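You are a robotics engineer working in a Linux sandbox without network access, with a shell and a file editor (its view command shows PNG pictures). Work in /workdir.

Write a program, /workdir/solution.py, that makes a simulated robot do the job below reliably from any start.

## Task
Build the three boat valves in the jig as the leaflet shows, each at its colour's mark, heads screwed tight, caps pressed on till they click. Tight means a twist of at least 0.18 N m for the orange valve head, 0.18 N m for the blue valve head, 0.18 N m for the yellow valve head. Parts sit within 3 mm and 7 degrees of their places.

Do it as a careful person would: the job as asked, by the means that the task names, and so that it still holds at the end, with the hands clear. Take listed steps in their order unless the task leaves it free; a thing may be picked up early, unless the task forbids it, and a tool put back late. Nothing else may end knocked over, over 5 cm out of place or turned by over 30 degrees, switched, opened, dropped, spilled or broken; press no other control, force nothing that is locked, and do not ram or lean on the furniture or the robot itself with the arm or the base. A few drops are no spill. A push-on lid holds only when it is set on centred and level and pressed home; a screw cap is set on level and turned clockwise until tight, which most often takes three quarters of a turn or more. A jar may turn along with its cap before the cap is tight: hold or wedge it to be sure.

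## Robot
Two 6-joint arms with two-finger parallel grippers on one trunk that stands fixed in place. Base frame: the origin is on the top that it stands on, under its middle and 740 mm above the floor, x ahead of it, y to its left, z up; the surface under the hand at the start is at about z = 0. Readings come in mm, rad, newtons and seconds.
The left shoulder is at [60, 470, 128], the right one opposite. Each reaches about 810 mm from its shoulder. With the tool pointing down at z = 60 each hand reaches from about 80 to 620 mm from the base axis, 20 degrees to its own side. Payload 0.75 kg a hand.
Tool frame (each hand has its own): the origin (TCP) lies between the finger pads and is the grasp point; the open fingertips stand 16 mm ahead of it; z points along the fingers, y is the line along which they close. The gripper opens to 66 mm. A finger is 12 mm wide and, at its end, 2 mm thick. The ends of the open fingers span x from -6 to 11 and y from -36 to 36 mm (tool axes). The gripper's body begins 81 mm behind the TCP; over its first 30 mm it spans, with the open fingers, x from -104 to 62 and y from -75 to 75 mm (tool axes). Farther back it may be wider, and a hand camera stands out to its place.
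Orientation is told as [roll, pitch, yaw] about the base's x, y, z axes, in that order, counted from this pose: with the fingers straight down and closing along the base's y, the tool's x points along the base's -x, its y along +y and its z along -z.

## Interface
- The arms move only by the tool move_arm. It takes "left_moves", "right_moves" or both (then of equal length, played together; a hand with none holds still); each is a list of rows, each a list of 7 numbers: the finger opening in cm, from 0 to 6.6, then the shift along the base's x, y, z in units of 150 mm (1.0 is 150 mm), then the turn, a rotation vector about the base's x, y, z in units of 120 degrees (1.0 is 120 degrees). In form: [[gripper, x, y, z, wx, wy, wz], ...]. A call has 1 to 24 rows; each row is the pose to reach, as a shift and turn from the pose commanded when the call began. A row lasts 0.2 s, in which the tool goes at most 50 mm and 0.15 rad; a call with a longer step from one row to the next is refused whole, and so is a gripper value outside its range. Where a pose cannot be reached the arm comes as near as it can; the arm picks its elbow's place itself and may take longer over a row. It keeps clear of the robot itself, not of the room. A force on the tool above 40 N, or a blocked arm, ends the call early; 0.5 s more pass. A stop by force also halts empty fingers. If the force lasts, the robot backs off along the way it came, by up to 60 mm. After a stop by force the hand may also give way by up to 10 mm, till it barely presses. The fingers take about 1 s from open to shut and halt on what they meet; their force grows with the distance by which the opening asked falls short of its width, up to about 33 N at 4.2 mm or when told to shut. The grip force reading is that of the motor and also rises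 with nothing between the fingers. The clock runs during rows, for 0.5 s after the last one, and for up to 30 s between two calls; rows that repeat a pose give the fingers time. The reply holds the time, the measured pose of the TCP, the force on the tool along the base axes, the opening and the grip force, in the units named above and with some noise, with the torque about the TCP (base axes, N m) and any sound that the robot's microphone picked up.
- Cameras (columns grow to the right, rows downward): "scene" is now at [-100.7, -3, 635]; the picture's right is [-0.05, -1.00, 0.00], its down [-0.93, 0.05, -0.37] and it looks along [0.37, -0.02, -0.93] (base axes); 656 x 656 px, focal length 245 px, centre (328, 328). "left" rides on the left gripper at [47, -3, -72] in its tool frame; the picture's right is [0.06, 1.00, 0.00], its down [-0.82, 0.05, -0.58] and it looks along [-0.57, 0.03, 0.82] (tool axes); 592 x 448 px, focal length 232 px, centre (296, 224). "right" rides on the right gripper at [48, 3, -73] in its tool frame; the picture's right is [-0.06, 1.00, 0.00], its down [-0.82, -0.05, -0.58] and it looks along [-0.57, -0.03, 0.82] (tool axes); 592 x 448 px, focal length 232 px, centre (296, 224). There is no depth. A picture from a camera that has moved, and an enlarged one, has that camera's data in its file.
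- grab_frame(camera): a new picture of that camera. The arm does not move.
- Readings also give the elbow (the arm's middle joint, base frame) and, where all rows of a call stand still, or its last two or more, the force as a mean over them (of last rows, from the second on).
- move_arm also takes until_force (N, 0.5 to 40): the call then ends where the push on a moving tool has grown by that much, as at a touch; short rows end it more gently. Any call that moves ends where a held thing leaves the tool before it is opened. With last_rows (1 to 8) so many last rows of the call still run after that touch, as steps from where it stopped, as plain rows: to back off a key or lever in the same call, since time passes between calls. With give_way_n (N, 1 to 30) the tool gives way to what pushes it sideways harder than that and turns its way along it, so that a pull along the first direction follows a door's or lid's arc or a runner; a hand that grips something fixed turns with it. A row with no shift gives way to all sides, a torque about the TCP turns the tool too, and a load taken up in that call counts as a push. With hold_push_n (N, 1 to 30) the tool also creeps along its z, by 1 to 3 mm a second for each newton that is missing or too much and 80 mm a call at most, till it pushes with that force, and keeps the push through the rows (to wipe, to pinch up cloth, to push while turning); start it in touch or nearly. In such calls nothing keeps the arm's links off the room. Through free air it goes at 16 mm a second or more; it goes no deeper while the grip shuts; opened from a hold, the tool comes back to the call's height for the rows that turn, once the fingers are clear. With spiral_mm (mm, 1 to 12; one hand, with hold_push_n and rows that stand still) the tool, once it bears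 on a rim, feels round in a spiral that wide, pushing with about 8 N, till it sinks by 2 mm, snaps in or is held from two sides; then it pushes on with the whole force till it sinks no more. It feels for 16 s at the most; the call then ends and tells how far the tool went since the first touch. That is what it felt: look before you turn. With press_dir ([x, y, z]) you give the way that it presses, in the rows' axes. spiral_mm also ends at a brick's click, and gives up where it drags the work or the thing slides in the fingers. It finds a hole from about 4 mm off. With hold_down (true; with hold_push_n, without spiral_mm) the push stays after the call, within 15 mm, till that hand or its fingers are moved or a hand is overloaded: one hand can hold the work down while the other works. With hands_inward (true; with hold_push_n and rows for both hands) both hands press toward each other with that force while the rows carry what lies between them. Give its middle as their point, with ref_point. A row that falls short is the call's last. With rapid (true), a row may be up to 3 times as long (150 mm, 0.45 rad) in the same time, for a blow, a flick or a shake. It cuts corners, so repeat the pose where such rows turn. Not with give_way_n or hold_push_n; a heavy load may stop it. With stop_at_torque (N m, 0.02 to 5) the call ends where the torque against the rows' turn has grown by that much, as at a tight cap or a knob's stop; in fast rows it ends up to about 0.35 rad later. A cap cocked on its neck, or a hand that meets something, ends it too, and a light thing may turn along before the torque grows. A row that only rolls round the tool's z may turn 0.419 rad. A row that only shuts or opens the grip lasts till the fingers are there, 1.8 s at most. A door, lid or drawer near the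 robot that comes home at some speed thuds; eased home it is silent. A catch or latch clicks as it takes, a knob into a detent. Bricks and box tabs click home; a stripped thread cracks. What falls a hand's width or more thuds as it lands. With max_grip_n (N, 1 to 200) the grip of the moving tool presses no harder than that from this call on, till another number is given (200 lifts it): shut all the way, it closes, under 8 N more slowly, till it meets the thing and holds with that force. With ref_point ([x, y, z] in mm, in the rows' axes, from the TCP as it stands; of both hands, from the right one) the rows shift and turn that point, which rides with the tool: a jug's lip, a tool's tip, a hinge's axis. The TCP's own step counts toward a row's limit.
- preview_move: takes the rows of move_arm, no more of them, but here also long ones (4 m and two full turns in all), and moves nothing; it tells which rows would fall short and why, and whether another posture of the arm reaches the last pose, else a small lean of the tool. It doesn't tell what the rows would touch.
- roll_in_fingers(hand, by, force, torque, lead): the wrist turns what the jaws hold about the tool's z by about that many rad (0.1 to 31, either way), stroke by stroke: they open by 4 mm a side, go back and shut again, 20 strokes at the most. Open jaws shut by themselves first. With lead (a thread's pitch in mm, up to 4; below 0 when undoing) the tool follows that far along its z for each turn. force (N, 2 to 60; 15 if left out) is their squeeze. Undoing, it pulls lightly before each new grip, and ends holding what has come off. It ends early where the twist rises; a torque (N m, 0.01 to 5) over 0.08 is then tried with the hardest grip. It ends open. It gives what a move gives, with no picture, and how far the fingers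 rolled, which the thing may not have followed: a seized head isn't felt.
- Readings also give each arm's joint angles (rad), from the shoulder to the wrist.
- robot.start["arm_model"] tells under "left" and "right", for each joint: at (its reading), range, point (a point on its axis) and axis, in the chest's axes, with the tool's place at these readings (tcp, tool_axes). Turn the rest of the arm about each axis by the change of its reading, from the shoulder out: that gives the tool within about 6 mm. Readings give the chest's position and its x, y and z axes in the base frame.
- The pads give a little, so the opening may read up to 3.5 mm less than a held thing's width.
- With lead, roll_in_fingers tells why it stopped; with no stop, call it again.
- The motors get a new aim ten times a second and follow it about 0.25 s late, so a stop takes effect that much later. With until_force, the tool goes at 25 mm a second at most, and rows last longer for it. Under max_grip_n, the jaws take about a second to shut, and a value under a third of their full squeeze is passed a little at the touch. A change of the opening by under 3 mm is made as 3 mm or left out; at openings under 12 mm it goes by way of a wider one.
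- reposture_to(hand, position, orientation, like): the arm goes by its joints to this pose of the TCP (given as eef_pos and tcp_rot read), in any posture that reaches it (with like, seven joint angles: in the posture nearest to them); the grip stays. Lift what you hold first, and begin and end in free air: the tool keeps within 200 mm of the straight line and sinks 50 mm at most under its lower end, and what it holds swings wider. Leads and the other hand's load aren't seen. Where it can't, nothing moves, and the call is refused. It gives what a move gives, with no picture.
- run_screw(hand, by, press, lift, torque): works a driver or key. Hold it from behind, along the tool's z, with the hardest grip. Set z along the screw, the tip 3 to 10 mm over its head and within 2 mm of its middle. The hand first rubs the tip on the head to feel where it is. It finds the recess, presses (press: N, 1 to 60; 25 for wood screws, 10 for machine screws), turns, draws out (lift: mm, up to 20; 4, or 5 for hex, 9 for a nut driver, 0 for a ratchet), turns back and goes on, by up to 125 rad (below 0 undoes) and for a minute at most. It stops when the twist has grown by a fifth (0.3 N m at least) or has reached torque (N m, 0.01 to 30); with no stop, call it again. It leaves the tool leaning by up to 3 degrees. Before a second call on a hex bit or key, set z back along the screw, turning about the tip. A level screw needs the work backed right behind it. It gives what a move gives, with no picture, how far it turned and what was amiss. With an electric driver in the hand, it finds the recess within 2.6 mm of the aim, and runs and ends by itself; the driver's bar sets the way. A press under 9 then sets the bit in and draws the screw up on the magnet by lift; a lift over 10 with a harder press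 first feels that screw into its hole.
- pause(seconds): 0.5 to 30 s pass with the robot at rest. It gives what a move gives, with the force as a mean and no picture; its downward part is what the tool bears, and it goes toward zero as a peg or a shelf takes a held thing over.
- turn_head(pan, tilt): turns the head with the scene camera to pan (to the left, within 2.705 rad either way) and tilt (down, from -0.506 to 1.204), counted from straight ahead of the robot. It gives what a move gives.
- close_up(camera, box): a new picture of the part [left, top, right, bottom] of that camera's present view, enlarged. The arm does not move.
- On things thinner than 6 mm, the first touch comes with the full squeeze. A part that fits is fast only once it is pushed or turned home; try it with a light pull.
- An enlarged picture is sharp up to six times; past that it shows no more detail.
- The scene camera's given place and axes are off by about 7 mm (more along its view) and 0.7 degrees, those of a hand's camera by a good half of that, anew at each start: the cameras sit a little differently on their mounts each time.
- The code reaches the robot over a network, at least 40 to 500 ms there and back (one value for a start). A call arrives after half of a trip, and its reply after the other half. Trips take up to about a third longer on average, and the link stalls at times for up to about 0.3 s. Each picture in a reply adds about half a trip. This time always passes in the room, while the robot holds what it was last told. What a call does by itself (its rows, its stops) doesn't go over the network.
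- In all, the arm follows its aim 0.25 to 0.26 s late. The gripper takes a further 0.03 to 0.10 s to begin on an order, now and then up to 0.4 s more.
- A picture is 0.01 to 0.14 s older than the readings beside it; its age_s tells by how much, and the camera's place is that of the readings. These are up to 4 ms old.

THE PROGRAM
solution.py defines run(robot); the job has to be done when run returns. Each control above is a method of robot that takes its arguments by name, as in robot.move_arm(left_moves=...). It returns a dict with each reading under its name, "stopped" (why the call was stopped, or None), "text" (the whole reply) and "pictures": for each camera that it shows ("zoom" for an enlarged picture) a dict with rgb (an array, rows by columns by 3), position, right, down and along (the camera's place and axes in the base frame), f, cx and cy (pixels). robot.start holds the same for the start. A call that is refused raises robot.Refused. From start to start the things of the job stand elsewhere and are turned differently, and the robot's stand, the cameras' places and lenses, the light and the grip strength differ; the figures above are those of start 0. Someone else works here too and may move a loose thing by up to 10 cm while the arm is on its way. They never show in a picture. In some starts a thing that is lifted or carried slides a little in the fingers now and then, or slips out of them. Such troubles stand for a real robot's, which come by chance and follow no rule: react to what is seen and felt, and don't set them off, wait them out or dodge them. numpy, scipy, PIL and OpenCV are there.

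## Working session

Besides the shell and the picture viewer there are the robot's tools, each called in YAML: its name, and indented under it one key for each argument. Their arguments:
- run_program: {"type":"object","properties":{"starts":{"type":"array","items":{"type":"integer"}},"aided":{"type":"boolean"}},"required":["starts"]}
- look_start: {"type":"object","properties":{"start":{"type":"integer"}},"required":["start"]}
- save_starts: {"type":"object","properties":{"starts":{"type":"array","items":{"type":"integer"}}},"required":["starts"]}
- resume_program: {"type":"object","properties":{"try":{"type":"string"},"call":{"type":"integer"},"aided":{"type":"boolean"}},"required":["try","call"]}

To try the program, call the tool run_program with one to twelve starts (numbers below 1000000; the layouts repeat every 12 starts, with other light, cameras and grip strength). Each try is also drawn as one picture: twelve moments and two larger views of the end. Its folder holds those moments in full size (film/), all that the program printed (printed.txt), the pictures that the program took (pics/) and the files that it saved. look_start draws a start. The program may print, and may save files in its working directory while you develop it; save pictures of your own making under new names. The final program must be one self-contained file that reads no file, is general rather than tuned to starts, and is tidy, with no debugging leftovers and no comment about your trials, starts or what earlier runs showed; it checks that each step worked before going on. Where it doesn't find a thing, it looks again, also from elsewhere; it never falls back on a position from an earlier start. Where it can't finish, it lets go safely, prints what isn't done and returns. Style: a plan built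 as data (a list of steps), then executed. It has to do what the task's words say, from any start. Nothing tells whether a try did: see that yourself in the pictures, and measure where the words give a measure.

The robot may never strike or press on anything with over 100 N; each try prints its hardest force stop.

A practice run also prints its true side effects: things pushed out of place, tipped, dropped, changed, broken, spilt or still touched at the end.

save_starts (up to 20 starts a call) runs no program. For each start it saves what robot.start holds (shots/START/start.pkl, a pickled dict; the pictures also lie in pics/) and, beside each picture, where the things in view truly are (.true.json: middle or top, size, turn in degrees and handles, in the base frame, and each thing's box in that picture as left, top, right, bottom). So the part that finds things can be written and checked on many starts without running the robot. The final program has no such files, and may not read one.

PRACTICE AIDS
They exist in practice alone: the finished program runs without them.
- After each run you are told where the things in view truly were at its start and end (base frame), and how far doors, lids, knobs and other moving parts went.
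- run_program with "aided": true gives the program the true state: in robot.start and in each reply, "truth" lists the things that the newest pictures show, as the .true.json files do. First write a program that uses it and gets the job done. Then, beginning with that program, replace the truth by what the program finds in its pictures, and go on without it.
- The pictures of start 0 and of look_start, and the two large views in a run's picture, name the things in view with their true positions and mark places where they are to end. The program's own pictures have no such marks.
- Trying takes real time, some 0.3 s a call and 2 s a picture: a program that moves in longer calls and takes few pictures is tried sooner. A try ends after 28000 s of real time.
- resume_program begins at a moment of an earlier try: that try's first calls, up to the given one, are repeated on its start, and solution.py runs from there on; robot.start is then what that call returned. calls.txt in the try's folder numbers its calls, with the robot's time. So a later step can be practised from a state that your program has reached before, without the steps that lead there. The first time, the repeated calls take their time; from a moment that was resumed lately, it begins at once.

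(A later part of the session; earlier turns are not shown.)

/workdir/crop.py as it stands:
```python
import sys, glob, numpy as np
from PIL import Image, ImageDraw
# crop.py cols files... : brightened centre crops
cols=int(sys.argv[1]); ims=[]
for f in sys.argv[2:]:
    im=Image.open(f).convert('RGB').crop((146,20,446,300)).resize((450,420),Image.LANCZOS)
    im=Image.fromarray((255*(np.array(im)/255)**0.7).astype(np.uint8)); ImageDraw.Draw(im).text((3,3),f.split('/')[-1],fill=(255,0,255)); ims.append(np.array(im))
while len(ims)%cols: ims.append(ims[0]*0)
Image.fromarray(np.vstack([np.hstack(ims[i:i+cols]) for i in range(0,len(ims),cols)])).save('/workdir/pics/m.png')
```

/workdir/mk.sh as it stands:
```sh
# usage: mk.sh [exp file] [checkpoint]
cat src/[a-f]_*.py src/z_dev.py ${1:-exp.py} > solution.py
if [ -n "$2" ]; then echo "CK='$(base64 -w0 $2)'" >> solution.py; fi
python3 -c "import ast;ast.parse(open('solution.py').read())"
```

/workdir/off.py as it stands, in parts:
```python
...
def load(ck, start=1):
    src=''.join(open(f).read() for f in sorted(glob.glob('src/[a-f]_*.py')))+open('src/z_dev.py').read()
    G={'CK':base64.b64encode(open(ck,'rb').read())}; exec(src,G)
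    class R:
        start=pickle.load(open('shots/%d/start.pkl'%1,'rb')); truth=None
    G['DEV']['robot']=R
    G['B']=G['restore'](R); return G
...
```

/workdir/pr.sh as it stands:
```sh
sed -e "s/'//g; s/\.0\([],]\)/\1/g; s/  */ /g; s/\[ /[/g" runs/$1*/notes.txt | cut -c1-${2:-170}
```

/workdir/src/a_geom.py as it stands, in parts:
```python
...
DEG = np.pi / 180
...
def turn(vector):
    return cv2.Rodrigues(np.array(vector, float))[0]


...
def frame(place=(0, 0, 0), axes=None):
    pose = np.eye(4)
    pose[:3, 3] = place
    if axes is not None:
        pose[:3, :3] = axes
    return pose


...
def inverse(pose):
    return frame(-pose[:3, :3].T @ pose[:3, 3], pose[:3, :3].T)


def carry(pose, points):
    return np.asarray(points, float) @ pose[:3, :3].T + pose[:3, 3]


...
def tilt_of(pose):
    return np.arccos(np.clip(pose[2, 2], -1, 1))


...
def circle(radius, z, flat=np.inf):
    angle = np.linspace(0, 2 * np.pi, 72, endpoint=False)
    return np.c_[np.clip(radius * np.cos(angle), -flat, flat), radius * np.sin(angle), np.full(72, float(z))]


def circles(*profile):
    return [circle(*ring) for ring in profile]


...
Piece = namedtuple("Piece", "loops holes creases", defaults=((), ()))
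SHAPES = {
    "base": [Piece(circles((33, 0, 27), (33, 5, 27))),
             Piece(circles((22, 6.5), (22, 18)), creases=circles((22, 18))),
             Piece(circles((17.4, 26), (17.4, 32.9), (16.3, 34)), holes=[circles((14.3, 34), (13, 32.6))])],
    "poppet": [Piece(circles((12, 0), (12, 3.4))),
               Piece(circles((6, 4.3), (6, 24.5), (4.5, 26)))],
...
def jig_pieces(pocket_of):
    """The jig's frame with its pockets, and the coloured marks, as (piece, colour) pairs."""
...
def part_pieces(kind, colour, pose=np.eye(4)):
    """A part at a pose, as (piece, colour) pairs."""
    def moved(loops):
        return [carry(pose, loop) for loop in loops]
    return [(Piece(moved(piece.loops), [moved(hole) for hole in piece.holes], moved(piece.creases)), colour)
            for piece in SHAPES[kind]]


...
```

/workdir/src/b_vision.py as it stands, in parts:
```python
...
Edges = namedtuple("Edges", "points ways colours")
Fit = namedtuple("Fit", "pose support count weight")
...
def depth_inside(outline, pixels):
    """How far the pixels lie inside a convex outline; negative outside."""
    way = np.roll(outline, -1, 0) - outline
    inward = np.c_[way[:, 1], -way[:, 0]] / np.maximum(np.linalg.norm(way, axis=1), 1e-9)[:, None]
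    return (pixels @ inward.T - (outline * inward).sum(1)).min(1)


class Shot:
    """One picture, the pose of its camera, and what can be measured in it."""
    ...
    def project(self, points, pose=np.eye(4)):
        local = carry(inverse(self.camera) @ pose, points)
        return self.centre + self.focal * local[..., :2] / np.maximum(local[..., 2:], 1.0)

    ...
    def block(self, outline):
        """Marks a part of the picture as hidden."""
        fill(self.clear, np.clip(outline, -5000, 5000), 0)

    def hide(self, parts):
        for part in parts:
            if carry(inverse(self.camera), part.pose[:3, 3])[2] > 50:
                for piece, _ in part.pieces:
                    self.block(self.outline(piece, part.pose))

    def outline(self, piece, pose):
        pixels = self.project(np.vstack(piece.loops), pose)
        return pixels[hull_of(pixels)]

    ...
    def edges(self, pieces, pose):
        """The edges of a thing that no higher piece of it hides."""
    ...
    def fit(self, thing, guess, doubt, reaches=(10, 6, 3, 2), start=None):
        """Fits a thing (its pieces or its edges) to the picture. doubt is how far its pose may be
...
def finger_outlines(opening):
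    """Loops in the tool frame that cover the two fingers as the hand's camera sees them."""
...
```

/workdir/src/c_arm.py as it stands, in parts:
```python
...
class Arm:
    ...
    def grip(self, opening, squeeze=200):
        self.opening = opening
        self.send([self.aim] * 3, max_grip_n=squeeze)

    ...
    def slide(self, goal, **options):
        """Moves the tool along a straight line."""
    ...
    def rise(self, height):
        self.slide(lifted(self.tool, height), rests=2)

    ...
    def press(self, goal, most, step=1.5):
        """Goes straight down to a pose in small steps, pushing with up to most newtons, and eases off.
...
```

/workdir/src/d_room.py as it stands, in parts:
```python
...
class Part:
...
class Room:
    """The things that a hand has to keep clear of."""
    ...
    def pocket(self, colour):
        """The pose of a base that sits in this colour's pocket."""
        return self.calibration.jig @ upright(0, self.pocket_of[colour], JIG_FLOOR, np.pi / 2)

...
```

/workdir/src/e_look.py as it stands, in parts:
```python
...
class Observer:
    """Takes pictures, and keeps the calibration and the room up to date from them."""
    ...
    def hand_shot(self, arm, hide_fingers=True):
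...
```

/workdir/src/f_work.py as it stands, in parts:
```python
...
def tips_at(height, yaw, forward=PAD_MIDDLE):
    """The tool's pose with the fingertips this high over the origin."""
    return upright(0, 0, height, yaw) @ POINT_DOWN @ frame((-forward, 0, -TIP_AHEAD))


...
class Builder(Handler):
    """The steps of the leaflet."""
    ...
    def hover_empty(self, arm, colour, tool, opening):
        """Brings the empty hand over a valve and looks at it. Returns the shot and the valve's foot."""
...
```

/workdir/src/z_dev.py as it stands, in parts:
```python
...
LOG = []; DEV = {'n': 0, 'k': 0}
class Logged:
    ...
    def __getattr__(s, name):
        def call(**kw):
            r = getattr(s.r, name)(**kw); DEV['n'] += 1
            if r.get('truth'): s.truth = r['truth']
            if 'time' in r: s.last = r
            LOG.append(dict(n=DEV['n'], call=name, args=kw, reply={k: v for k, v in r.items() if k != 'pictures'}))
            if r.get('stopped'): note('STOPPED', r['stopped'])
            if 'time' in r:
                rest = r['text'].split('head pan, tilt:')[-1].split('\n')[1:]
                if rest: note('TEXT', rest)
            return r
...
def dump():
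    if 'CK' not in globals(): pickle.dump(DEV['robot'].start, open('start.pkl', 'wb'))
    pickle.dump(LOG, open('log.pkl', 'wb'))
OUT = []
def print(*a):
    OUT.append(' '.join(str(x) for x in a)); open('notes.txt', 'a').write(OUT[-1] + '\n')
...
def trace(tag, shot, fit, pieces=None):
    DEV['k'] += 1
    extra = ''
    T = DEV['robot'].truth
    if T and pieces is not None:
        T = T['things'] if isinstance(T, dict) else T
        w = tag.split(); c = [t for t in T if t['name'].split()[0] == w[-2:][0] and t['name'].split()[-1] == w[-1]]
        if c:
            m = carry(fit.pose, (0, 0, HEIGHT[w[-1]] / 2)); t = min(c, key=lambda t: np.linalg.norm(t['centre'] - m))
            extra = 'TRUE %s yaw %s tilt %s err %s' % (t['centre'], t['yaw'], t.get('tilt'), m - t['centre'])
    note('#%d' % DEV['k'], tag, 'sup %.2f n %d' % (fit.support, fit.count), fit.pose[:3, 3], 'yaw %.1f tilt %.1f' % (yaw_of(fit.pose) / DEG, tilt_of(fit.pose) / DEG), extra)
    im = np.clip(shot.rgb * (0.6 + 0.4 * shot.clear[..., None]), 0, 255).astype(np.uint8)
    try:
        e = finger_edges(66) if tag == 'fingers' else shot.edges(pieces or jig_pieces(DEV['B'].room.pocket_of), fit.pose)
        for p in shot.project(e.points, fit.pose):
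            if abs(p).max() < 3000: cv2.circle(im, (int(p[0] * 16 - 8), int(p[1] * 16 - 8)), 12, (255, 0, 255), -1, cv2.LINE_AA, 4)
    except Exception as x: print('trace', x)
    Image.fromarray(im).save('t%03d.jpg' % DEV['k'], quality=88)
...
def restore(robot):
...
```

View /workdir/pics/m.png

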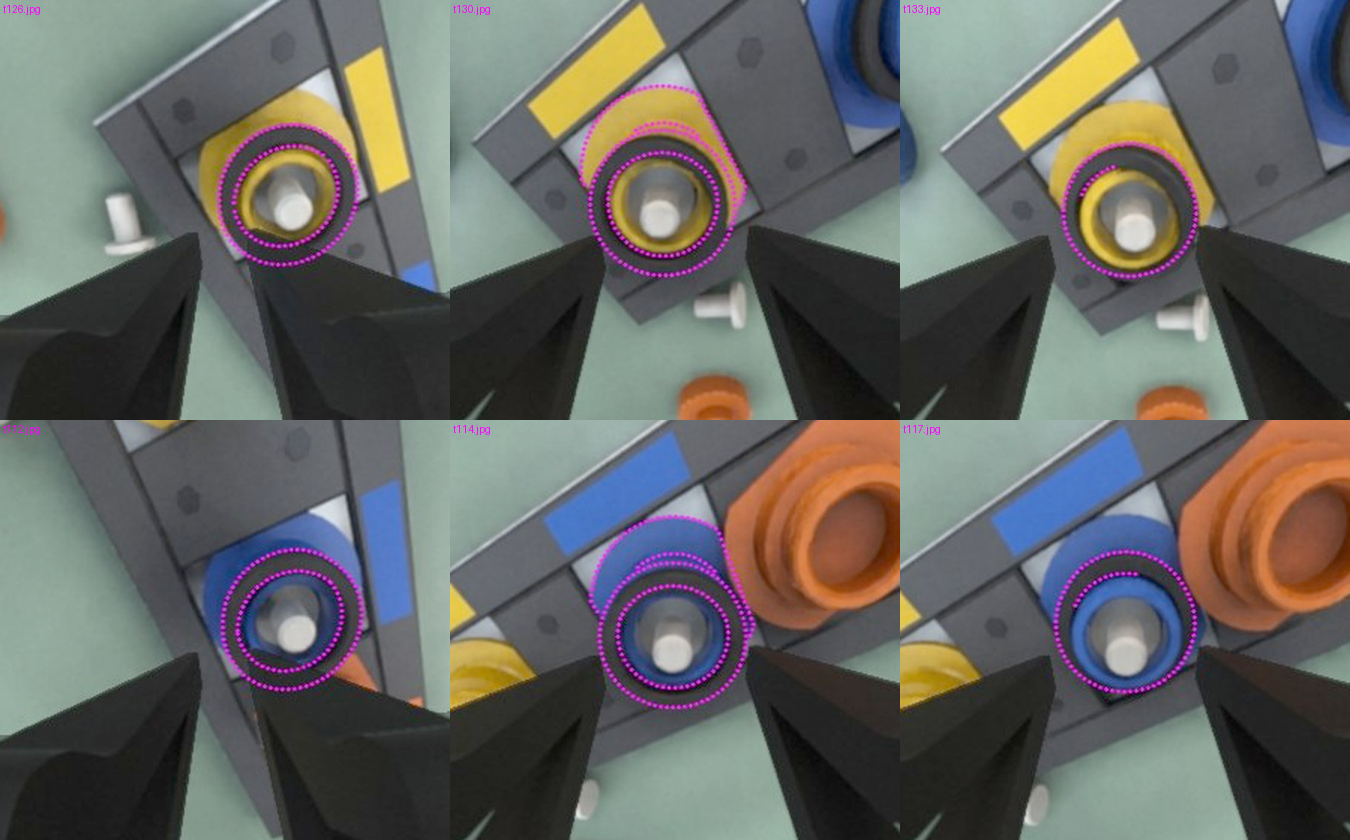

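```bash
cd /workdir && python3 - <<'E'
import pickle, numpy as np
L=pickle.load(open('/workdir/runs/020_start2/log.pkl','rb'))
for e in L:
    if 517<=e['n']<=531 or 464<=e['n']<=473 or 545<=e['n']<=556:
        r=e['reply']; T=r.get('truth')
        s=[(t['centre'],t['tilt'],t['size']) for t in (T or []) if t['name'].endswith('seal') and abs(t['centre'][0]-270)<10 and abs(t['centre'][1]-(-95 if e['n']>500 else 0))<10]
        print(e['n'], e['call'], r.get('right_eef_pos'), r.get('right_grip_width'), r.get('right_contact_force'), s, r.get('heard'))
print([t for t in L[529]['reply']['truth'] if t['name'].endswith('seal')][0])
E
ls runs; cat runs/020_start2/printed.txt | tail -20
```

```text
464 move_arm [291.6, -5.8, 66.8] 5.5 [0.5, 0.8, 1.4] [([271.0, -1.0, 53.0], 1, [47.0, 47.0, 8.0])] None
465 move_arm [292.0, -5.2, 64.5] 5.5 [0.7, 0.7, 1.1] [([271.0, 0.0, 51.0], 1, [47.0, 47.0, 8.0])] None
466 move_arm [291.9, -6.1, 62.3] 5.5 [1.9, 3.6, 5.0] [([271.0, -1.0, 49.0], 2, [47.0, 47.0, 8.0])] None
467 move_arm [291.9, -5.9, 61.2] 5.5 [0.5, 2.6, 8.0] [([271.0, -1.0, 49.0], 4, [47.0, 47.0, 8.0])] None
468 move_arm [291.9, -5.9, 61.1] 5.5 [0.5, 2.1, 7.1] [([271.0, -1.0, 49.0], 4, [47.0, 47.0, 8.0])] None
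469 move_arm [291.9, -5.9, 61.0] 5.5 [-1.6, -3.0, 4.8] [([271.0, -1.0, 49.0], 4, [47.0, 47.0, 8.0])] None
470 move_arm [291.9, -5.9, 61.0] 5.5 [0.7, 1.9, 6.5] [([271.0, -1.0, 49.0], 4, [47.0, 47.0, 8.0])] None
471 move_arm [294.8, -7.6, 60.7] 13.4 [-1.2, -1.0, 2.9] [([271.0, -1.0, 49.0], 4, [47.0, 47.0, 8.0])] None
472 move_arm [293.8, -8.0, 95.1] 13.5 [0.0, -0.3, -2.0] [([271.0, -1.0, 49.0], 4, [47.0, 47.0, 8.0])] None
473 grab_frame None None None [([271.0, -1.0, 49.0], 4, [47.0, 47.0, 8.0])] None
517 grab_frame None None None [([271.0, -96.0, 69.0], 0, [47.0, 47.0, 8.0])] None
518 move_arm [289.5, -103.5, 69.4] 5.5 [0.2, 0.9, 1.8] [([270.0, -96.0, 57.0], 1, [47.0, 47.0, 8.0])] None
519 move_arm [290.1, -103.9, 67.6] 5.5 [-0.7, 0.3, 1.2] [([271.0, -96.0, 56.0], 1, [47.0, 47.0, 8.0])] None
520 move_arm [290.9, -104.3, 66.1] 5.5 [0.9, 1.0, 1.4] [([271.0, -97.0, 54.0], 1, [47.0, 47.0, 8.0])] None
521 move_arm [290.8, -104.3, 64.9] 5.5 [0.9, 1.0, 2.3] [([271.0, -97.0, 53.0], 1, [47.0, 47.0, 8.0])] None
522 move_arm [290.8, -104.0, 62.8] 5.5 [1.2, -0.1, 2.2] [([272.0, -96.0, 51.0], 1, [47.0, 47.0, 8.0])] None
523 move_arm [291.2, -104.0, 61.0] 5.5 [0.0, 0.5, 2.7] [([272.0, -96.0, 49.0], 1, [47.0, 47.0, 8.0])] None
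524 move_arm [291.2, -104.0, 60.8] 5.5 [0.1, -0.2, 6.7] [([272.0, -96.0, 49.0], 1, [47.0, 47.0, 8.0])] None
525 move_arm [291.2, -104.0, 60.6] 5.5 [1.7, 1.7, 8.0] [([272.0, -96.0, 49.0], 1, [47.0, 47.0, 8.0])] None
526 move_arm [291.4, -104.0, 60.5] 5.5 [2.2, 3.2, 8.6] [([272.0, -96.0, 49.0], 2, [47.0, 47.0, 8.0])] None
527 move_arm [291.4, -104.0, 60.4] 5.5 [-0.5, -0.1, 4.3] [([272.0, -96.0, 49.0], 2, [47.0, 47.0, 8.0])] None
528 move_arm [293.7, -105.7, 60.3] 13.3 [0.2, -0.6, 4.1] [([271.0, -96.0, 49.0], 2, [47.0, 47.0, 8.0])] None
529 move_arm [291.0, -105.2, 96.9] 13.5 [-0.7, 0.8, -2.2] [([270.0, -97.0, 47.0], 8, [47.0, 47.0, 8.0])] None
530 grab_frame None None None [([270.0, -97.0, 47.0], 8, [47.0, 47.0, 8.0])] None
531 move_arm [273.2, -96.3, 102.0] 39.5 [1.4, 3.2, -1.2] [([270.0, -97.0, 47.0], 8, [47.0, 47.0, 8.0])] None
545 move_arm [272.7, -97.3, 68.6] 39.5 [0.3, 0.5, 1.5] [([270.0, -97.0, 47.0], 8, [47.0, 47.0, 8.0])] None
546 move_arm [273.0, -97.2, 66.3] 39.5 [1.1, 1.0, 1.3] [([270.0, -97.0, 47.0], 8, [47.0, 47.0, 8.0])] None
547 move_arm [273.0, -97.3, 64.5] 39.6 [0.6, -0.4, 2.4] [([270.0, -98.0, 47.0], 8, [47.0, 47.0, 8.0])] None
548 move_arm [272.9, -97.4, 63.0] 39.9 [2.4, 2.4, 5.0] [([270.0, -98.0, 47.0], 10, [47.0, 47.0, 8.0])] None
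549 move_arm [273.1, -96.7, 61.5] 39.5 [0.8, 2.1, 3.2] [([269.0, -98.0, 46.0], 12, [47.0, 47.0, 8.0])] None
550 move_arm [272.7, -97.9, 60.5] 39.5 [0.3, 1.1, 3.0] [([269.0, -98.0, 47.0], 16, [47.0, 47.0, 8.0])] None
551 move_arm [272.5, -98.0, 60.3] 39.5 [0.9, 1.9, 3.0] [([269.0, -99.0, 47.0], 17, [47.0, 47.0, 8.0])] None
552 move_arm [272.6, -98.1, 58.9] 39.4 [0.7, 1.8, 3.6] [([269.0, -99.0, 46.0], 21, [47.0, 47.0, 8.0])] None
553 move_arm [272.6, -98.6, 56.7] 40.2 [1.5, 0.9, 3.3] [([269.0, -98.0, 45.0], 22, [47.0, 47.0, 8.0])] None
554 move_arm [273.8, -97.5, 56.7] 40.4 [2.5, 1.9, 5.9] [([270.0, -97.0, 44.0], 20, [47.0, 47.0, 8.0])] None
555 move_arm [273.6, -97.5, 56.2] 40.2 [1.7, 3.1, 8.4] [([270.0, -97.0, 43.0], 21, [47.0, 47.0, 8.0])] None
556 move_arm [273.4, -97.5, 56.2] 40.2 [3.8, 5.0, 9.7] [([270.0, -97.0, 43.0], 21, [47.0, 47.0, 8.0])] None
{'name': 'black seal', 'centre': [269.0, 0.0, 35.0], 'size': [47.0, 47.0, 8.0], 'yaw': 137.0, 'tilt': 0, 'foot_top_z': [31.0, 39.0]}
002_start1
003_start1
004_start1
005_start1
006_start1
007_start1
008_start1
009_start1
010_start1
011_start1
012_start1
013_start1
014_start1
015_start1
016_start1
017_start1
018_start1
019_start1
020_start0
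020_start2
orange poppet: the orange valve does not look as it should
blue poppet: the white poppet is not where it was
blue poppet: the white poppet is not where it was
orange seal: the orange valve does not look as it should
orange seal: the orange valve does not look as it should
orange seal: the orange valve does not look as it should
orange seal: the orange valve does not look as it should
FAILED Step(kind='seal', colour='orange', finish=<function Builder.seat_seal at 0x7fb0bb438400>)
yellow seal: the yellow valve does not look as it should
yellow head: the yellow head does not go into place
yellow head: the yellow head does not go into place real 1391
```

```bash
cd /workdir && cp exp.py exp_full.py && cat >> src/z_dev.py <<'E'
def history(first, side, near, kinds):
    for e in LOG:
        r = e['reply']
        if e['n'] > first and r.get('truth') and side + '_eef_pos' in r:
            print(e['n'], r[side + '_eef_pos'], r[side + '_grip_width'], r[side + '_grip_force'], r[side + '_contact_force'], r.get('heard') or '',
                  [(t['name'].split()[-1], t['centre'], t['tilt']) for t in r['truth'] if t['name'].split()[-1] in kinds and np.hypot(*(np.array(t['centre'][:2]) - near[:2])) < 30])
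E
cat > exp.py <<'E'
def run(robot):
    robot = Logged(robot)
    try:
        B = restore(robot); arm = B.arms[1]; colour = 'yellow'; n0 = DEV['n']
        across = np.arctan2(*(B.room.pocket(colour)[:2, 3] - arm.shoulder)[::-1]) - arm.clockwise * np.pi / 2
        B.measure_valve = lambda shot, colour: B.room.pocket(colour)
        shot, foot = B.hover_empty(arm, colour, tips_at(40, across), 60)
        arm.slide(foot @ tips_at(36, across), pace=4)
        arm.press(foot @ tips_at(28, across), 6)
        for sq in (4, 8, 12):
            arm.grip(0.0, sq); trace('grip', B.hand_shot(arm, False), Fit(foot, 0, 0, 0), part_pieces('base', 'yellow'))
        left = arm.press(foot @ tips_at(14, across), 30)
        trace('grip', B.hand_shot(arm, False), Fit(foot, 0, 0, 0), part_pieces('base', 'yellow'))
        arm.grip(60); arm.rise(30)
        trace('grip', B.hand_shot(arm, False), Fit(foot, 0, 0, 0), part_pieces('base', 'yellow'))
        history(n0, 'right', foot[:3, 3], ('seal', 'base'))
    except Exception: print(traceback.format_exc())
    dump()
E
sh mk.sh exp.py runs/020_start2/ck_539.pkl
```

```text
(no output)
```

resume_program:
  try: "020_start2"
  call: 539
  aided: true

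```text
start 2: the program ran to its end; ended at 754 s after 32 calls; force stops 0; side effects: none; picture: runs/021_start2/film.png
truly, at the start (base frame, mm): orange valve base middle [382.0, 276.0, 17.0], turned -100.0 degrees; white poppet middle [399.0, 415.0, 13.0], turned 161.0 degrees; black seal middle [91.0, -32.0, 4.0], turned 149.0 degrees; blue valve base middle [383.0, -41.0, 17.0], turned -83.0 degrees; white poppet middle [234.0, 326.0, 13.0], turned -1.0 degrees; black seal middle [204.0, 264.0, 4.0], turned -75.0 degrees; yellow valve base middle [358.0, 77.0, 17.0], turned 100.0 degrees; white poppet middle [141.0, 133.0, 13.0], turned -99.0 degrees; black seal middle [203.0, 485.0, 4.0], turned 132.0 degrees; orange valve head middle [412.0, -151.0, 14.0], turned -31.0 degrees; orange dust cap middle [360.0, -398.0, 8.0], turned 108.0 degrees; blue valve head middle [191.0, -181.0, 14.0], turned 107.0 degrees; blue dust cap middle [587.0, -304.0, 8.0], turned 35.0 degrees; yellow valve head middle [420.0, -252.0, 14.0], turned -90.0 degrees; yellow dust cap middle [164.0, -334.0, 8.0], turned -152.0 degrees; leaflet middle [602.0, -10.0, 133.0], turned -84.0 degrees
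truly, at the end (base frame, mm): orange valve base middle [268.0, 58.0, 37.0], turned -165.0 degrees; white poppet middle [270.0, -96.0, 46.0], turned 71.0 degrees; black seal middle [269.0, 0.0, 35.0], turned 137.0 degrees; blue valve base middle [269.0, 0.0, 30.0], turned -91.0 degrees; white poppet middle [341.0, -109.0, 9.0], turned 5.0 degrees; black seal middle [271.0, -95.0, 43.0], turned -116.0 degrees; yellow valve base middle [271.0, -95.0, 30.0], turned 90.0 degrees; white poppet middle [270.0, -1.0, 46.0], turned -85.0 degrees; black seal middle [203.0, 485.0, 4.0], turned 132.0 degrees; orange valve head middle [414.0, -154.0, 14.0], turned -38.0 degrees; orange dust cap middle [360.0, -398.0, 8.0], turned 108.0 degrees; blue valve head middle [191.0, -181.0, 14.0], turned 107.0 degrees; blue dust cap middle [587.0, -304.0, 8.0], turned 35.0 degrees; yellow valve head middle [420.0, -252.0, 14.0], turned -90.0 degrees; yellow dust cap middle [164.0, -334.0, 8.0], turned -152.0 degrees; leaflet middle [602.0, -10.0, 133.0], turned -84.0 degrees
```

```bash
cd /workdir; sh pr.sh 021_start2 200 | grep -v "^\[" ; python3 crop.py 3 $(ls runs/021_start2/t*.jpg)
```

```text
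540 [272.1, -97.5, 88.8] 60.5 0.1 [-2.9, -4.2, -1.3] [(seal, [270, -97, 47], 8), (base, [269, -96, 30], 0)]
541 [274.7, -97.3, 91.6] 60.5 0.1 [2.9, 4.7, -0.7] [(seal, [270, -97, 47], 8), (base, [269, -96, 30], 0)]
543 [273.3, -101.6, 63.5] 60.5 0.0 [-0.1, 1, 1.8] [(seal, [270, -97, 47], 8), (base, [269, -96, 30], 0)]
544 [273, -99.6, 60] 60.5 0.0 [-0.9, -1.6, 1.4] [(seal, [270, -97, 47], 8), (base, [269, -96, 30], 0)]
545 [273.6, -98.4, 58] 60.5 0.0 [-1.6, -1.8, 1] [(seal, [270, -97, 47], 8), (base, [269, -96, 30], 0)]
546 [273, -98.2, 55.6] 60.5 0.0 [0.8, 0.7, 1.5] [(seal, [270, -97, 47], 8), (base, [269, -96, 30], 0)]
547 [272.5, -98.1, 54.9] 46.5 5.5 [-0.4, -1, 3.6] [(seal, [271, -95, 47], 9), (base, [270, -94, 30], 0)]
549 [272.5, -98.1, 54.8] 46.4 7.6 [-0.4, -0.6, 4.1] [(seal, [271, -95, 47], 9), (base, [270, -94, 30], 0)]
551 [272.6, -98.1, 54.7] 46.1 12.2 [-0.4, -0.2, 3.9] [(seal, [271, -95, 47], 9), (base, [270, -94, 30], 0)]
553 [272.6, -98, 54.5] 46.1 12.6 [0.6, 1.5, 6] [(seal, [271, -95, 47], 9), (base, [270, -94, 30], 0)]
554 [272.7, -98.1, 54.2] 46.1 12.4 [-0.1, 0.9, 4.9] [(seal, [271, -95, 47], 9), (base, [270, -95, 30], 0)]
555 [272.7, -98.2, 54] 46.1 12.1 [-0.1, 0.7, 5.4] [(seal, [271, -95, 46], 9), (base, [270, -95, 30], 0)]
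556 [272.8, -98.2, 53.7] 46.1 11.5 [0.6, 0.1, 6.6] [(seal, [271, -95, 46], 9), (base, [270, -95, 30], 0)]
557 [272.4, -98.5, 52.7] 46.1 12.7 [-0.3, -0.6, 7.7] [(seal, [271, -96, 45], 11), (base, [270, -95, 30], 0)]
558 [272.5, -98.6, 51.6] 46.1 12.4 [-1.2, -1.7, 9.2] [(seal, [271, -96, 44], 13), (base, [270, -95, 30], 0)]
559 [272.5, -98.6, 51.1] 46.1 12.3 [-0.8, -0.8, 9.4] [(seal, [271, -96, 44], 14), (base, [270, -95, 30], 0)]
560 [272.1, -98.3, 50.2] 46.1 12.7 [-0.5, 1, 10.1] [(seal, [271, -96, 43], 16), (base, [270, -95, 30], 0)]
561 [272.6, -98.6, 49.1] 46.1 12.3 [0.3, 1, 12] [(seal, [271, -96, 43], 16), (base, [270, -95, 30], 0)]
562 [272.7, -98.6, 48.7] 46.1 12.7 [0, 0.7, 12.7] [(seal, [271, -95, 43], 16), (base, [270, -95, 30], 0)]
563 [272.5, -99.6, 44.9] 44.9 11.9 [-0.8, 1.1, 10.6] [(seal, [271, -96, 43], 16), (base, [270, -95, 30], 0)]
564 [272.6, -99.1, 43.5] 44.6 10.9 [-0.8, -2, 9.7] [(seal, [271, -96, 43], 16), (base, [271, -95, 30], 0)]
565 [273, -99.1, 42.3] 44.5 11.0 [-1.5, -1.6, 10.1] [(seal, [271, -96, 43], 16), (base, [271, -95, 30], 0)]
566 [273.2, -98.5, 39.4] 43.3 12.2 [-1.2, -1.2, 10.5] [(seal, [271, -95, 43], 16), (base, [271, -95, 30], 0)]
567 [273.1, -98.4, 39.4] 43.3 11.8 [-2.9, -2.5, 5.4] [(seal, [271, -95, 43], 16), (base, [271, -95, 30], 0)]
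569 [274.6, -98.8, 38.1] 60.3 0.1 [0, 0, 0.5] [(seal, [271, -95, 43], 16), (base, [271, -95, 30], 0)]
570 [275, -97.4, 71.5] 60.3 0.0 [-0.5, 1.6, -3.1] [(seal, [271, -95, 43], 16), (base, [271, -95, 30], 0)]
```

View /workdir/pics/m.png

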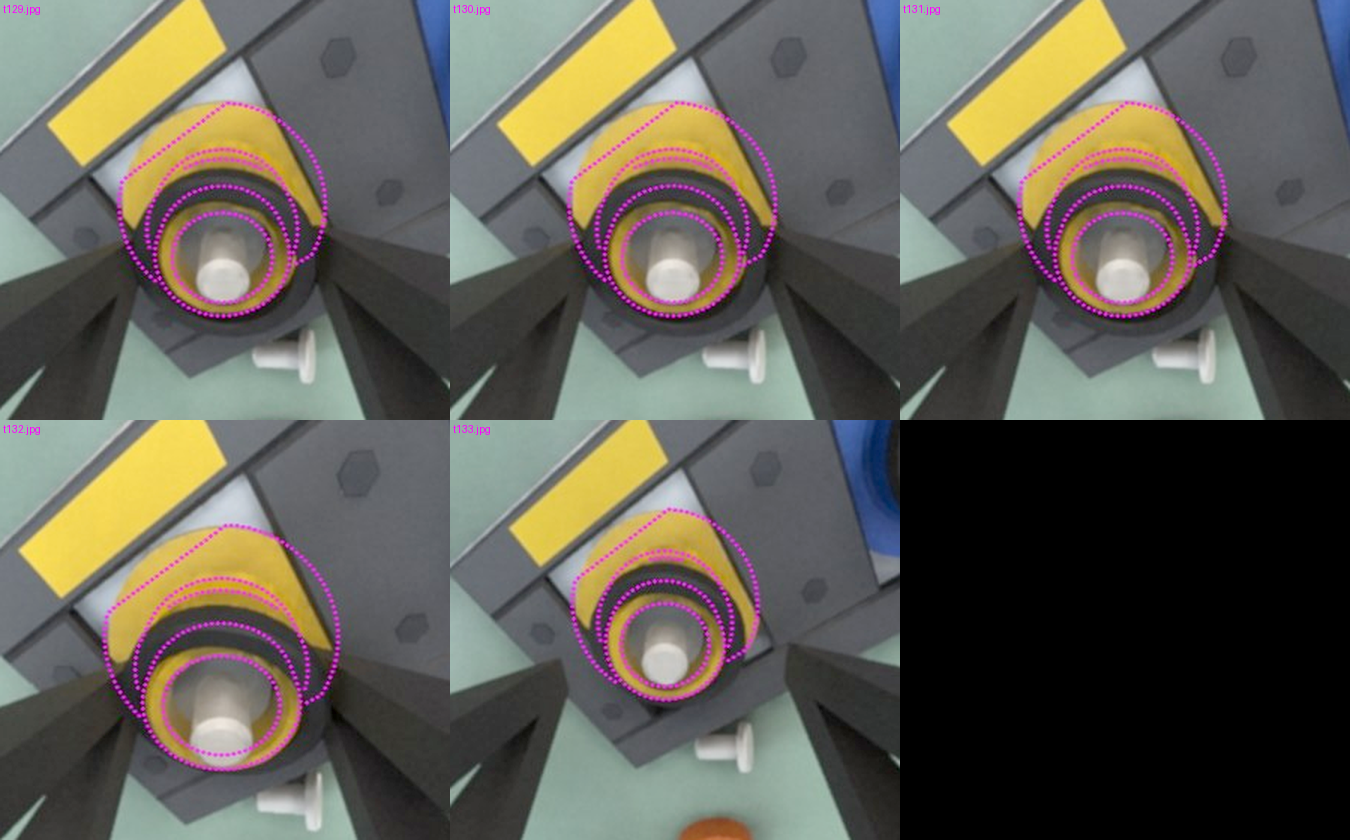

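```bash
cd /workdir && cat replay.py off.py; ls runs/020_start2/pics | head -8; ls runs/020_start2/pics | wc -l; head -5 runs/020_start2/calls.txt | cut -c1-200; du -sh runs; df -h /workdir | tail -1
```

```text
"""replay.py run_dir [solution]: feeds a run's logged replies (and pictures) to a program."""
import pickle,sys,glob,json,os
from off import pic
run=sys.argv[1]; L=pickle.load(open(run+'/log.pkl','rb'))
files=sorted(glob.glob(run+'/pics/*.png'),key=lambda f:int(os.path.basename(f).split('_')[0]))
n=sum(d['call'] in('grab_frame','close_up') for d in L); first=files[:len(files)-n]; files=files[len(files)-n:]
class Done(BaseException): pass
class R:
    class Refused(Exception): pass
    start=pickle.load(open('shots/%d/start.pkl'%(int(run.rstrip('/').split('start')[-1])%12),'rb'))
    def __getattr__(s,name):
        def call(**kw):
            if not L: raise Done
            d=L.pop(0); assert d['call']==name,(d['n'],d['call'],name); r=dict(d['reply']); r['pictures']={}
            if name in('grab_frame','close_up'): r['pictures']={'zoom' if name=='close_up' else kw['camera']:pic(files.pop(0))}
            return r
        return call
if os.path.exists(run+'/start.pkl'): R.start=pickle.load(open(run+'/start.pkl','rb'))
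src=open(sys.argv[2] if len(sys.argv)>2 else 'solution.py').read(); os.makedirs('/tmp/rp',exist_ok=True)
files=[os.path.abspath(f) for f in files]; os.chdir('/tmp/rp'); G={}; exec(compile(src,'solution.py','exec'),G)
try: G['run'](R())
except Done: print('log ended')
import pickle,sys,glob,json,base64
from PIL import Image
def load(ck, start=1):
    src=''.join(open(f).read() for f in sorted(glob.glob('src/[a-f]_*.py')))+open('src/z_dev.py').read()
    G={'CK':base64.b64encode(open(ck,'rb').read())}; exec(src,G)
    class R:
        start=pickle.load(open('shots/%d/start.pkl'%1,'rb')); truth=None
    G['DEV']['robot']=R
    G['B']=G['restore'](R); return G
def pic(f):
    import numpy as np
    j=json.load(open(f[:-4]+'.json')); j['rgb']=np.array(Image.open(f).convert('RGB')); return j
000_left.json
000_left.png
000_right.json
000_right.png
000_scene.json
000_scene.png
005_scene.json
005_scene.png
336
1 3.0 s move_arm
2 5.8 s move_arm
3 6.9 s turn_head
4 7.0 s grab_frame
5 7.1 s close_up
365M	runs
/dev/vda        252G  1.8G   80G   3% /
```

```bash
cd /workdir && cat >> src/z_dev.py <<'E'
SHOTS = []
_hand_shot = Observer.hand_shot
def hand_shot_logged(self, arm, *a, **k):
    shot = _hand_shot(self, arm, *a, **k); p = DEV['pic']
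    SHOTS.append(dict(n=DEV['n'], k=DEV['k'], png=cv2.imencode('.png', np.asarray(p['rgb'], np.uint8))[1], pic={k: p[k] for k in ('f', 'cx', 'cy')}, camera=shot.camera.copy(),
                      balance=shot.balance, tool=arm.tool, width=arm.width, side=arm.side, truth=DEV['robot'].truth, jig=self.calibration.jig, pocket_of=dict(self.room.pocket_of),
                      part=arm.part and dict(arm.part.__dict__), held=arm.held.copy(), loose=[dict(p.__dict__) for p in self.room.loose],
                      built={c: [dict(p.__dict__) for p in v] for c, v in self.room.built.items()}))
    return shot
Observer.hand_shot = hand_shot_logged
E
python3 - <<'E'
s=open('/workdir/src/z_dev.py').read()
s=s.replace("            if 'time' in r: s.last = r\n","            if 'time' in r: s.last = r\n            for p in r.get('pictures', {}).values(): DEV['pic'] = p\n")
s=s.replace("    pickle.dump(LOG, open('log.pkl', 'wb'))\n","    pickle.dump(LOG, open('log.pkl', 'wb')); pickle.dump(SHOTS, open('shots.pkl', 'wb'))\n")
open('/workdir/src/z_dev.py','w').write(s)
E
cat > sh.py <<'E'
"""Offline access to the hand shots of a run."""
import pickle, glob, sys, numpy as np, cv2
src = ''.join(open(f).read() for f in sorted(glob.glob('/workdir/src/[a-f]_*.py')))
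exec(src, globals())
np.set_printoptions(precision=2, suppress=True, linewidth=200)
VERBOSE = []
def note(*a):
    if VERBOSE: print(*a)
def trace(tag, shot, fit, pieces=None):
    if VERBOSE: print('   ', tag, 'sup %.2f n %d' % (fit.support, fit.count), fit.pose[:3, 3], 'tilt %.1f' % (tilt_of(fit.pose) / DEG))
def stack(near): return ''
def mkpart(d):
    o = Part.__new__(Part); o.__dict__.update(d); return o
def shots(run):
    return pickle.load(open(glob.glob('/workdir/runs/%s*' % run)[0] + '/shots.pkl', 'rb'))
def build(d):
    pic = dict(d['pic'], rgb=cv2.imdecode(d['png'], 1))
    shot = Shot(pic, lambda: d['camera'], d['balance'])
    for loop in finger_outlines(d['width']): shot.block(shot.project(loop, d['tool']))
    B = Builder.__new__(Builder)
    class C: jig = d['jig']
    B.calibration = C; B.room = Room.__new__(Room); B.room.calibration = C; B.room.pocket_of = d['pocket_of']
    B.room.loose = [mkpart(p) for p in d['loose']]; B.room.built = {c: [mkpart(p) for p in v] for c, v in d['built'].items()}
    B.room.posts = [(60, 470, 125, 25), (60, -470, 125, 25), (0, 0, 50, 30)]; B.room.leaflet = None; B.room.rail = 700
    return shot, B
def true_near(d, place, kind, r=30):
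    c = [t for t in d['truth'] if t['name'].endswith(kind) and np.hypot(*(np.array(t['centre'][:2]) - place[:2])) < r]
    return c[0] if c else None
def draw(shot, things, box=None, zoom=2):
    im = np.clip(255 * (shot.rgb / 255) ** 0.7 * (0.7 + 0.3 * shot.clear[..., None]), 0, 255).astype(np.uint8)
    im = cv2.resize(im, None, fx=zoom, fy=zoom, interpolation=cv2.INTER_CUBIC)
    for pieces, pose, colour in things:
        for p in shot.project(shot.edges(pieces, pose).points, pose) * zoom:
            if abs(p).max() < 5000: cv2.circle(im, (int(p[0] * 16 - 8), int(p[1] * 16 - 8)), 18, colour, -1, cv2.LINE_AA, 4)
    if box is not None:
        c, h = box; c = np.clip(np.array(c), h, shot.size - h); im = im[int(c[1] - h) * zoom:int(c[1] - h) * zoom + 2 * h * zoom, int(c[0] - h) * zoom:int(c[0] - h) * zoom + 2 * h * zoom]
    return np.ascontiguousarray(im)
def sheet(ims, cols, name='/workdir/pics/m.png'):
    ims = list(ims)
    while len(ims) % cols: ims.append(ims[0] * 0)
    cv2.imwrite(name, np.vstack([np.hstack(ims[i:i + cols]) for i in range(0, len(ims), cols)])[..., ::-1])
E
sh mk.sh exp_full.py; for s in 2 0; do rm -f /tmp/rp/*; (time python3 replay.py runs/020_start$s) 2>&1 | tail -4 | cut -c1-200; cp /tmp/rp/shots.pkl runs/020_start$s/; done; ls -la runs/020_start*/shots.pkl
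```

```text
real	0m23.541s
user	0m22.903s
sys	0m0.715s

real	0m18.654s
user	0m18.485s
sys	0m0.469s
-rw-r--r-- 1 agent agent 26828671 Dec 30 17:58 runs/020_start0/shots.pkl
-rw-r--r-- 1 agent agent 42248970 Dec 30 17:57 runs/020_start2/shots.pkl
```

```bash
cd /workdir && cat > t_seal.py <<'E'
from sh import *
import time
def measure_seal(shot, foot):
    pieces, fits = part_pieces("seal", "black"), []
    neck = shot.outline(SHAPES["base"][-1], foot)
    starts = [(height, 0, 0) for height in (18, 23, 28, 32)]
    starts += [(32.5 - 18 * np.sin(tilt), tilt, way) for tilt in (0.14, 0.3) for way in np.arange(6) * np.pi / 3]
    for height, tilt, way in starts:
        pose = foot @ frame((0, 0, height), turn((tilt * np.sin(way), -tilt * np.cos(way), 0)))
        for reaches in ((5, 3), (3, 2)):
            edges = shot.edges(pieces, pose)
            seen = (carry(inverse(foot) @ pose, edges.points)[:, 2] > 33) | (depth_inside(neck, shot.project(edges.points, pose)) < -2.5)
            guess = foot @ frame((0, 0, 0)) ; guess = pose.copy(); guess[:2, 3] = foot[:2, 3]
            fit = shot.fit(Edges(*(rows[seen] for rows in edges)), guess, [0.5, 0.5, 4, 0.15, 0.15, 1e-3], reaches, pose)
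            pose = fit.pose
        fits.append(fit)
    return sorted(fits, key=lambda fit: -fit.support * fit.count)
ims = []
for d in shots('020_start2'):
    if d['n'] in (473, 476, 504, 530, 533, 542, 570):
        shot, B = build(d); colour = 'blue' if d['n'] < 510 else 'yellow'
        built = B.room.built[colour]
        foot = B.room.pocket(colour)
        clear = shot.clear.copy(); shot.hide(B.room.parts)
        fit = shot.fit(jig_pieces(B.room.pocket_of), B.calibration.jig, [4, 4, 2, 0.005, 0.005, 0.01], (10, 8, 5, 3, 2)); shot.clear = clear
        foot = fit.pose @ inverse(B.calibration.jig) @ foot
        # base only: flange, with a generous cover for the seal
        cover = Piece(circles((24.5, 18), (24.5, 42)))
        pieces = [(SHAPES['base'][0], colour), (cover, None)]
        f = shot.fit(pieces, foot, [1.5, 1.5, 0.1, 0.002, 0.002, 0.04], (6, 4, 3, 2)); foot = f.pose
        rim = Edges(*(rows for rows in shot.edges([(SHAPES['base'][-1], colour)], foot)))
        t0 = time.time(); fits = measure_seal(shot, foot); t = true_near(d, foot[:3, 3], 'seal'); tb = true_near(d, foot[:3, 3], 'base')
        print(d['n'], 'base sup %.2f n %d' % (f.support, f.count), foot[:2, 3], tb['centre'], 'true seal', t['centre'], t['tilt'], '%.2fs' % (time.time() - t0))
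        for g in fits[:3]:
            rel = inverse(foot) @ g.pose
            print('     sup %.2f n %d' % (g.support, g.count), 'centre', carry(rel, (0, 0, 4)) + (0, 0, 13), 'tilt %.1f high side %.0f' % (tilt_of(rel) / DEG, np.arctan2(-g.pose[1, 2], -g.pose[0, 2]) / DEG))
        ims.append(draw(shot, [(pieces, foot, (0, 255, 0)), (part_pieces('seal', 'black'), fits[0].pose, (255, 0, 255))], (shot.project(foot[:3, 3] + (0, 0, 25)), 80), 3))
sheet(ims, 4)
E
python3 t_seal.py
```

```text
473 base sup 0.96 n 48 [267.88  -0.14] [270.0, 0.0, 30.0] true seal [271.0, -1.0, 49.0] 4 0.12s
     sup 0.90 n 93 centre [-0.73 -0.91 47.62] tilt 1.1 high side 127
     sup 0.85 n 91 centre [-0.73 -1.2  48.23] tilt 6.8 high side -155
     sup 0.83 n 93 centre [-0.67 -1.18 48.2 ] tilt 7.0 high side -155
476 base sup 0.79 n 43 [268.26  -0.38] [270.0, 0.0, 30.0] true seal [271.0, -1.0, 49.0] 4 0.12s
     sup 0.90 n 97 centre [-0.59 -1.   48.88] tilt 6.1 high side 150
     sup 0.88 n 98 centre [-0.6  -0.99 48.85] tilt 6.0 high side 153
     sup 0.89 n 96 centre [-0.6  -0.98 48.89] tilt 6.1 high side 152
504 base sup 0.82 n 44 [267.58  -0.39] [269.0, 0.0, 30.0] true seal [269.0, 0.0, 35.0] 0 0.12s
     sup 0.80 n 90 centre [-0.11  0.34 34.08] tilt 3.9 high side -30
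     sup 0.73 n 90 centre [-0.08  0.76 37.91] tilt 12.3 high side 40
     sup 0.67 n 97 centre [-0.09  0.4  35.18] tilt 14.0 high side -18
530 base sup 0.98 n 48 [268.15 -95.52] [269.0, -96.0, 30.0] true seal [270.0, -97.0, 47.0] 8 0.12s
     sup 0.97 n 87 centre [-1.96  0.15 47.17] tilt 11.2 high side 47
     sup 0.99 n 83 centre [-1.82  0.05 46.57] tilt 7.2 high side 66
     sup 0.98 n 83 centre [-1.85  0.1  46.77] tilt 8.4 high side 58
533 base sup 1.00 n 49 [268.28 -95.39] [269.0, -96.0, 30.0] true seal [270.0, -97.0, 47.0] 8 0.12s
     sup 0.86 n 108 centre [-2.5  -0.13 47.15] tilt 11.0 high side 92
     sup 0.83 n 109 centre [-2.54 -0.15 47.13] tilt 10.7 high side 93
     sup 0.85 n 107 centre [-2.38 -0.09 47.58] tilt 10.8 high side 95
542 base sup 0.98 n 49 [268.28 -95.29] [269.0, -96.0, 30.0] true seal [270.0, -97.0, 47.0] 8 0.12s
     sup 0.82 n 103 centre [-2.43 -0.01 47.25] tilt 11.7 high side 91
     sup 0.80 n 103 centre [-2.41 -0.03 47.36] tilt 11.0 high side 94
     sup 0.76 n 104 centre [-2.42 -0.   47.09] tilt 12.2 high side 91
570 base sup 0.98 n 47 [268.35 -95.28] [269.0, -95.0, 30.0] true seal [269.0, -97.0, 43.0] 21 0.12s
     sup 0.82 n 95 centre [-1.82  0.86 43.35] tilt 23.6 high side 68
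     sup 0.83 n 93 centre [-1.87  0.74 43.12] tilt 23.6 high side 68
     sup 0.84 n 92 centre [-1.87  0.75 43.11] tilt 23.4 high side 67
```

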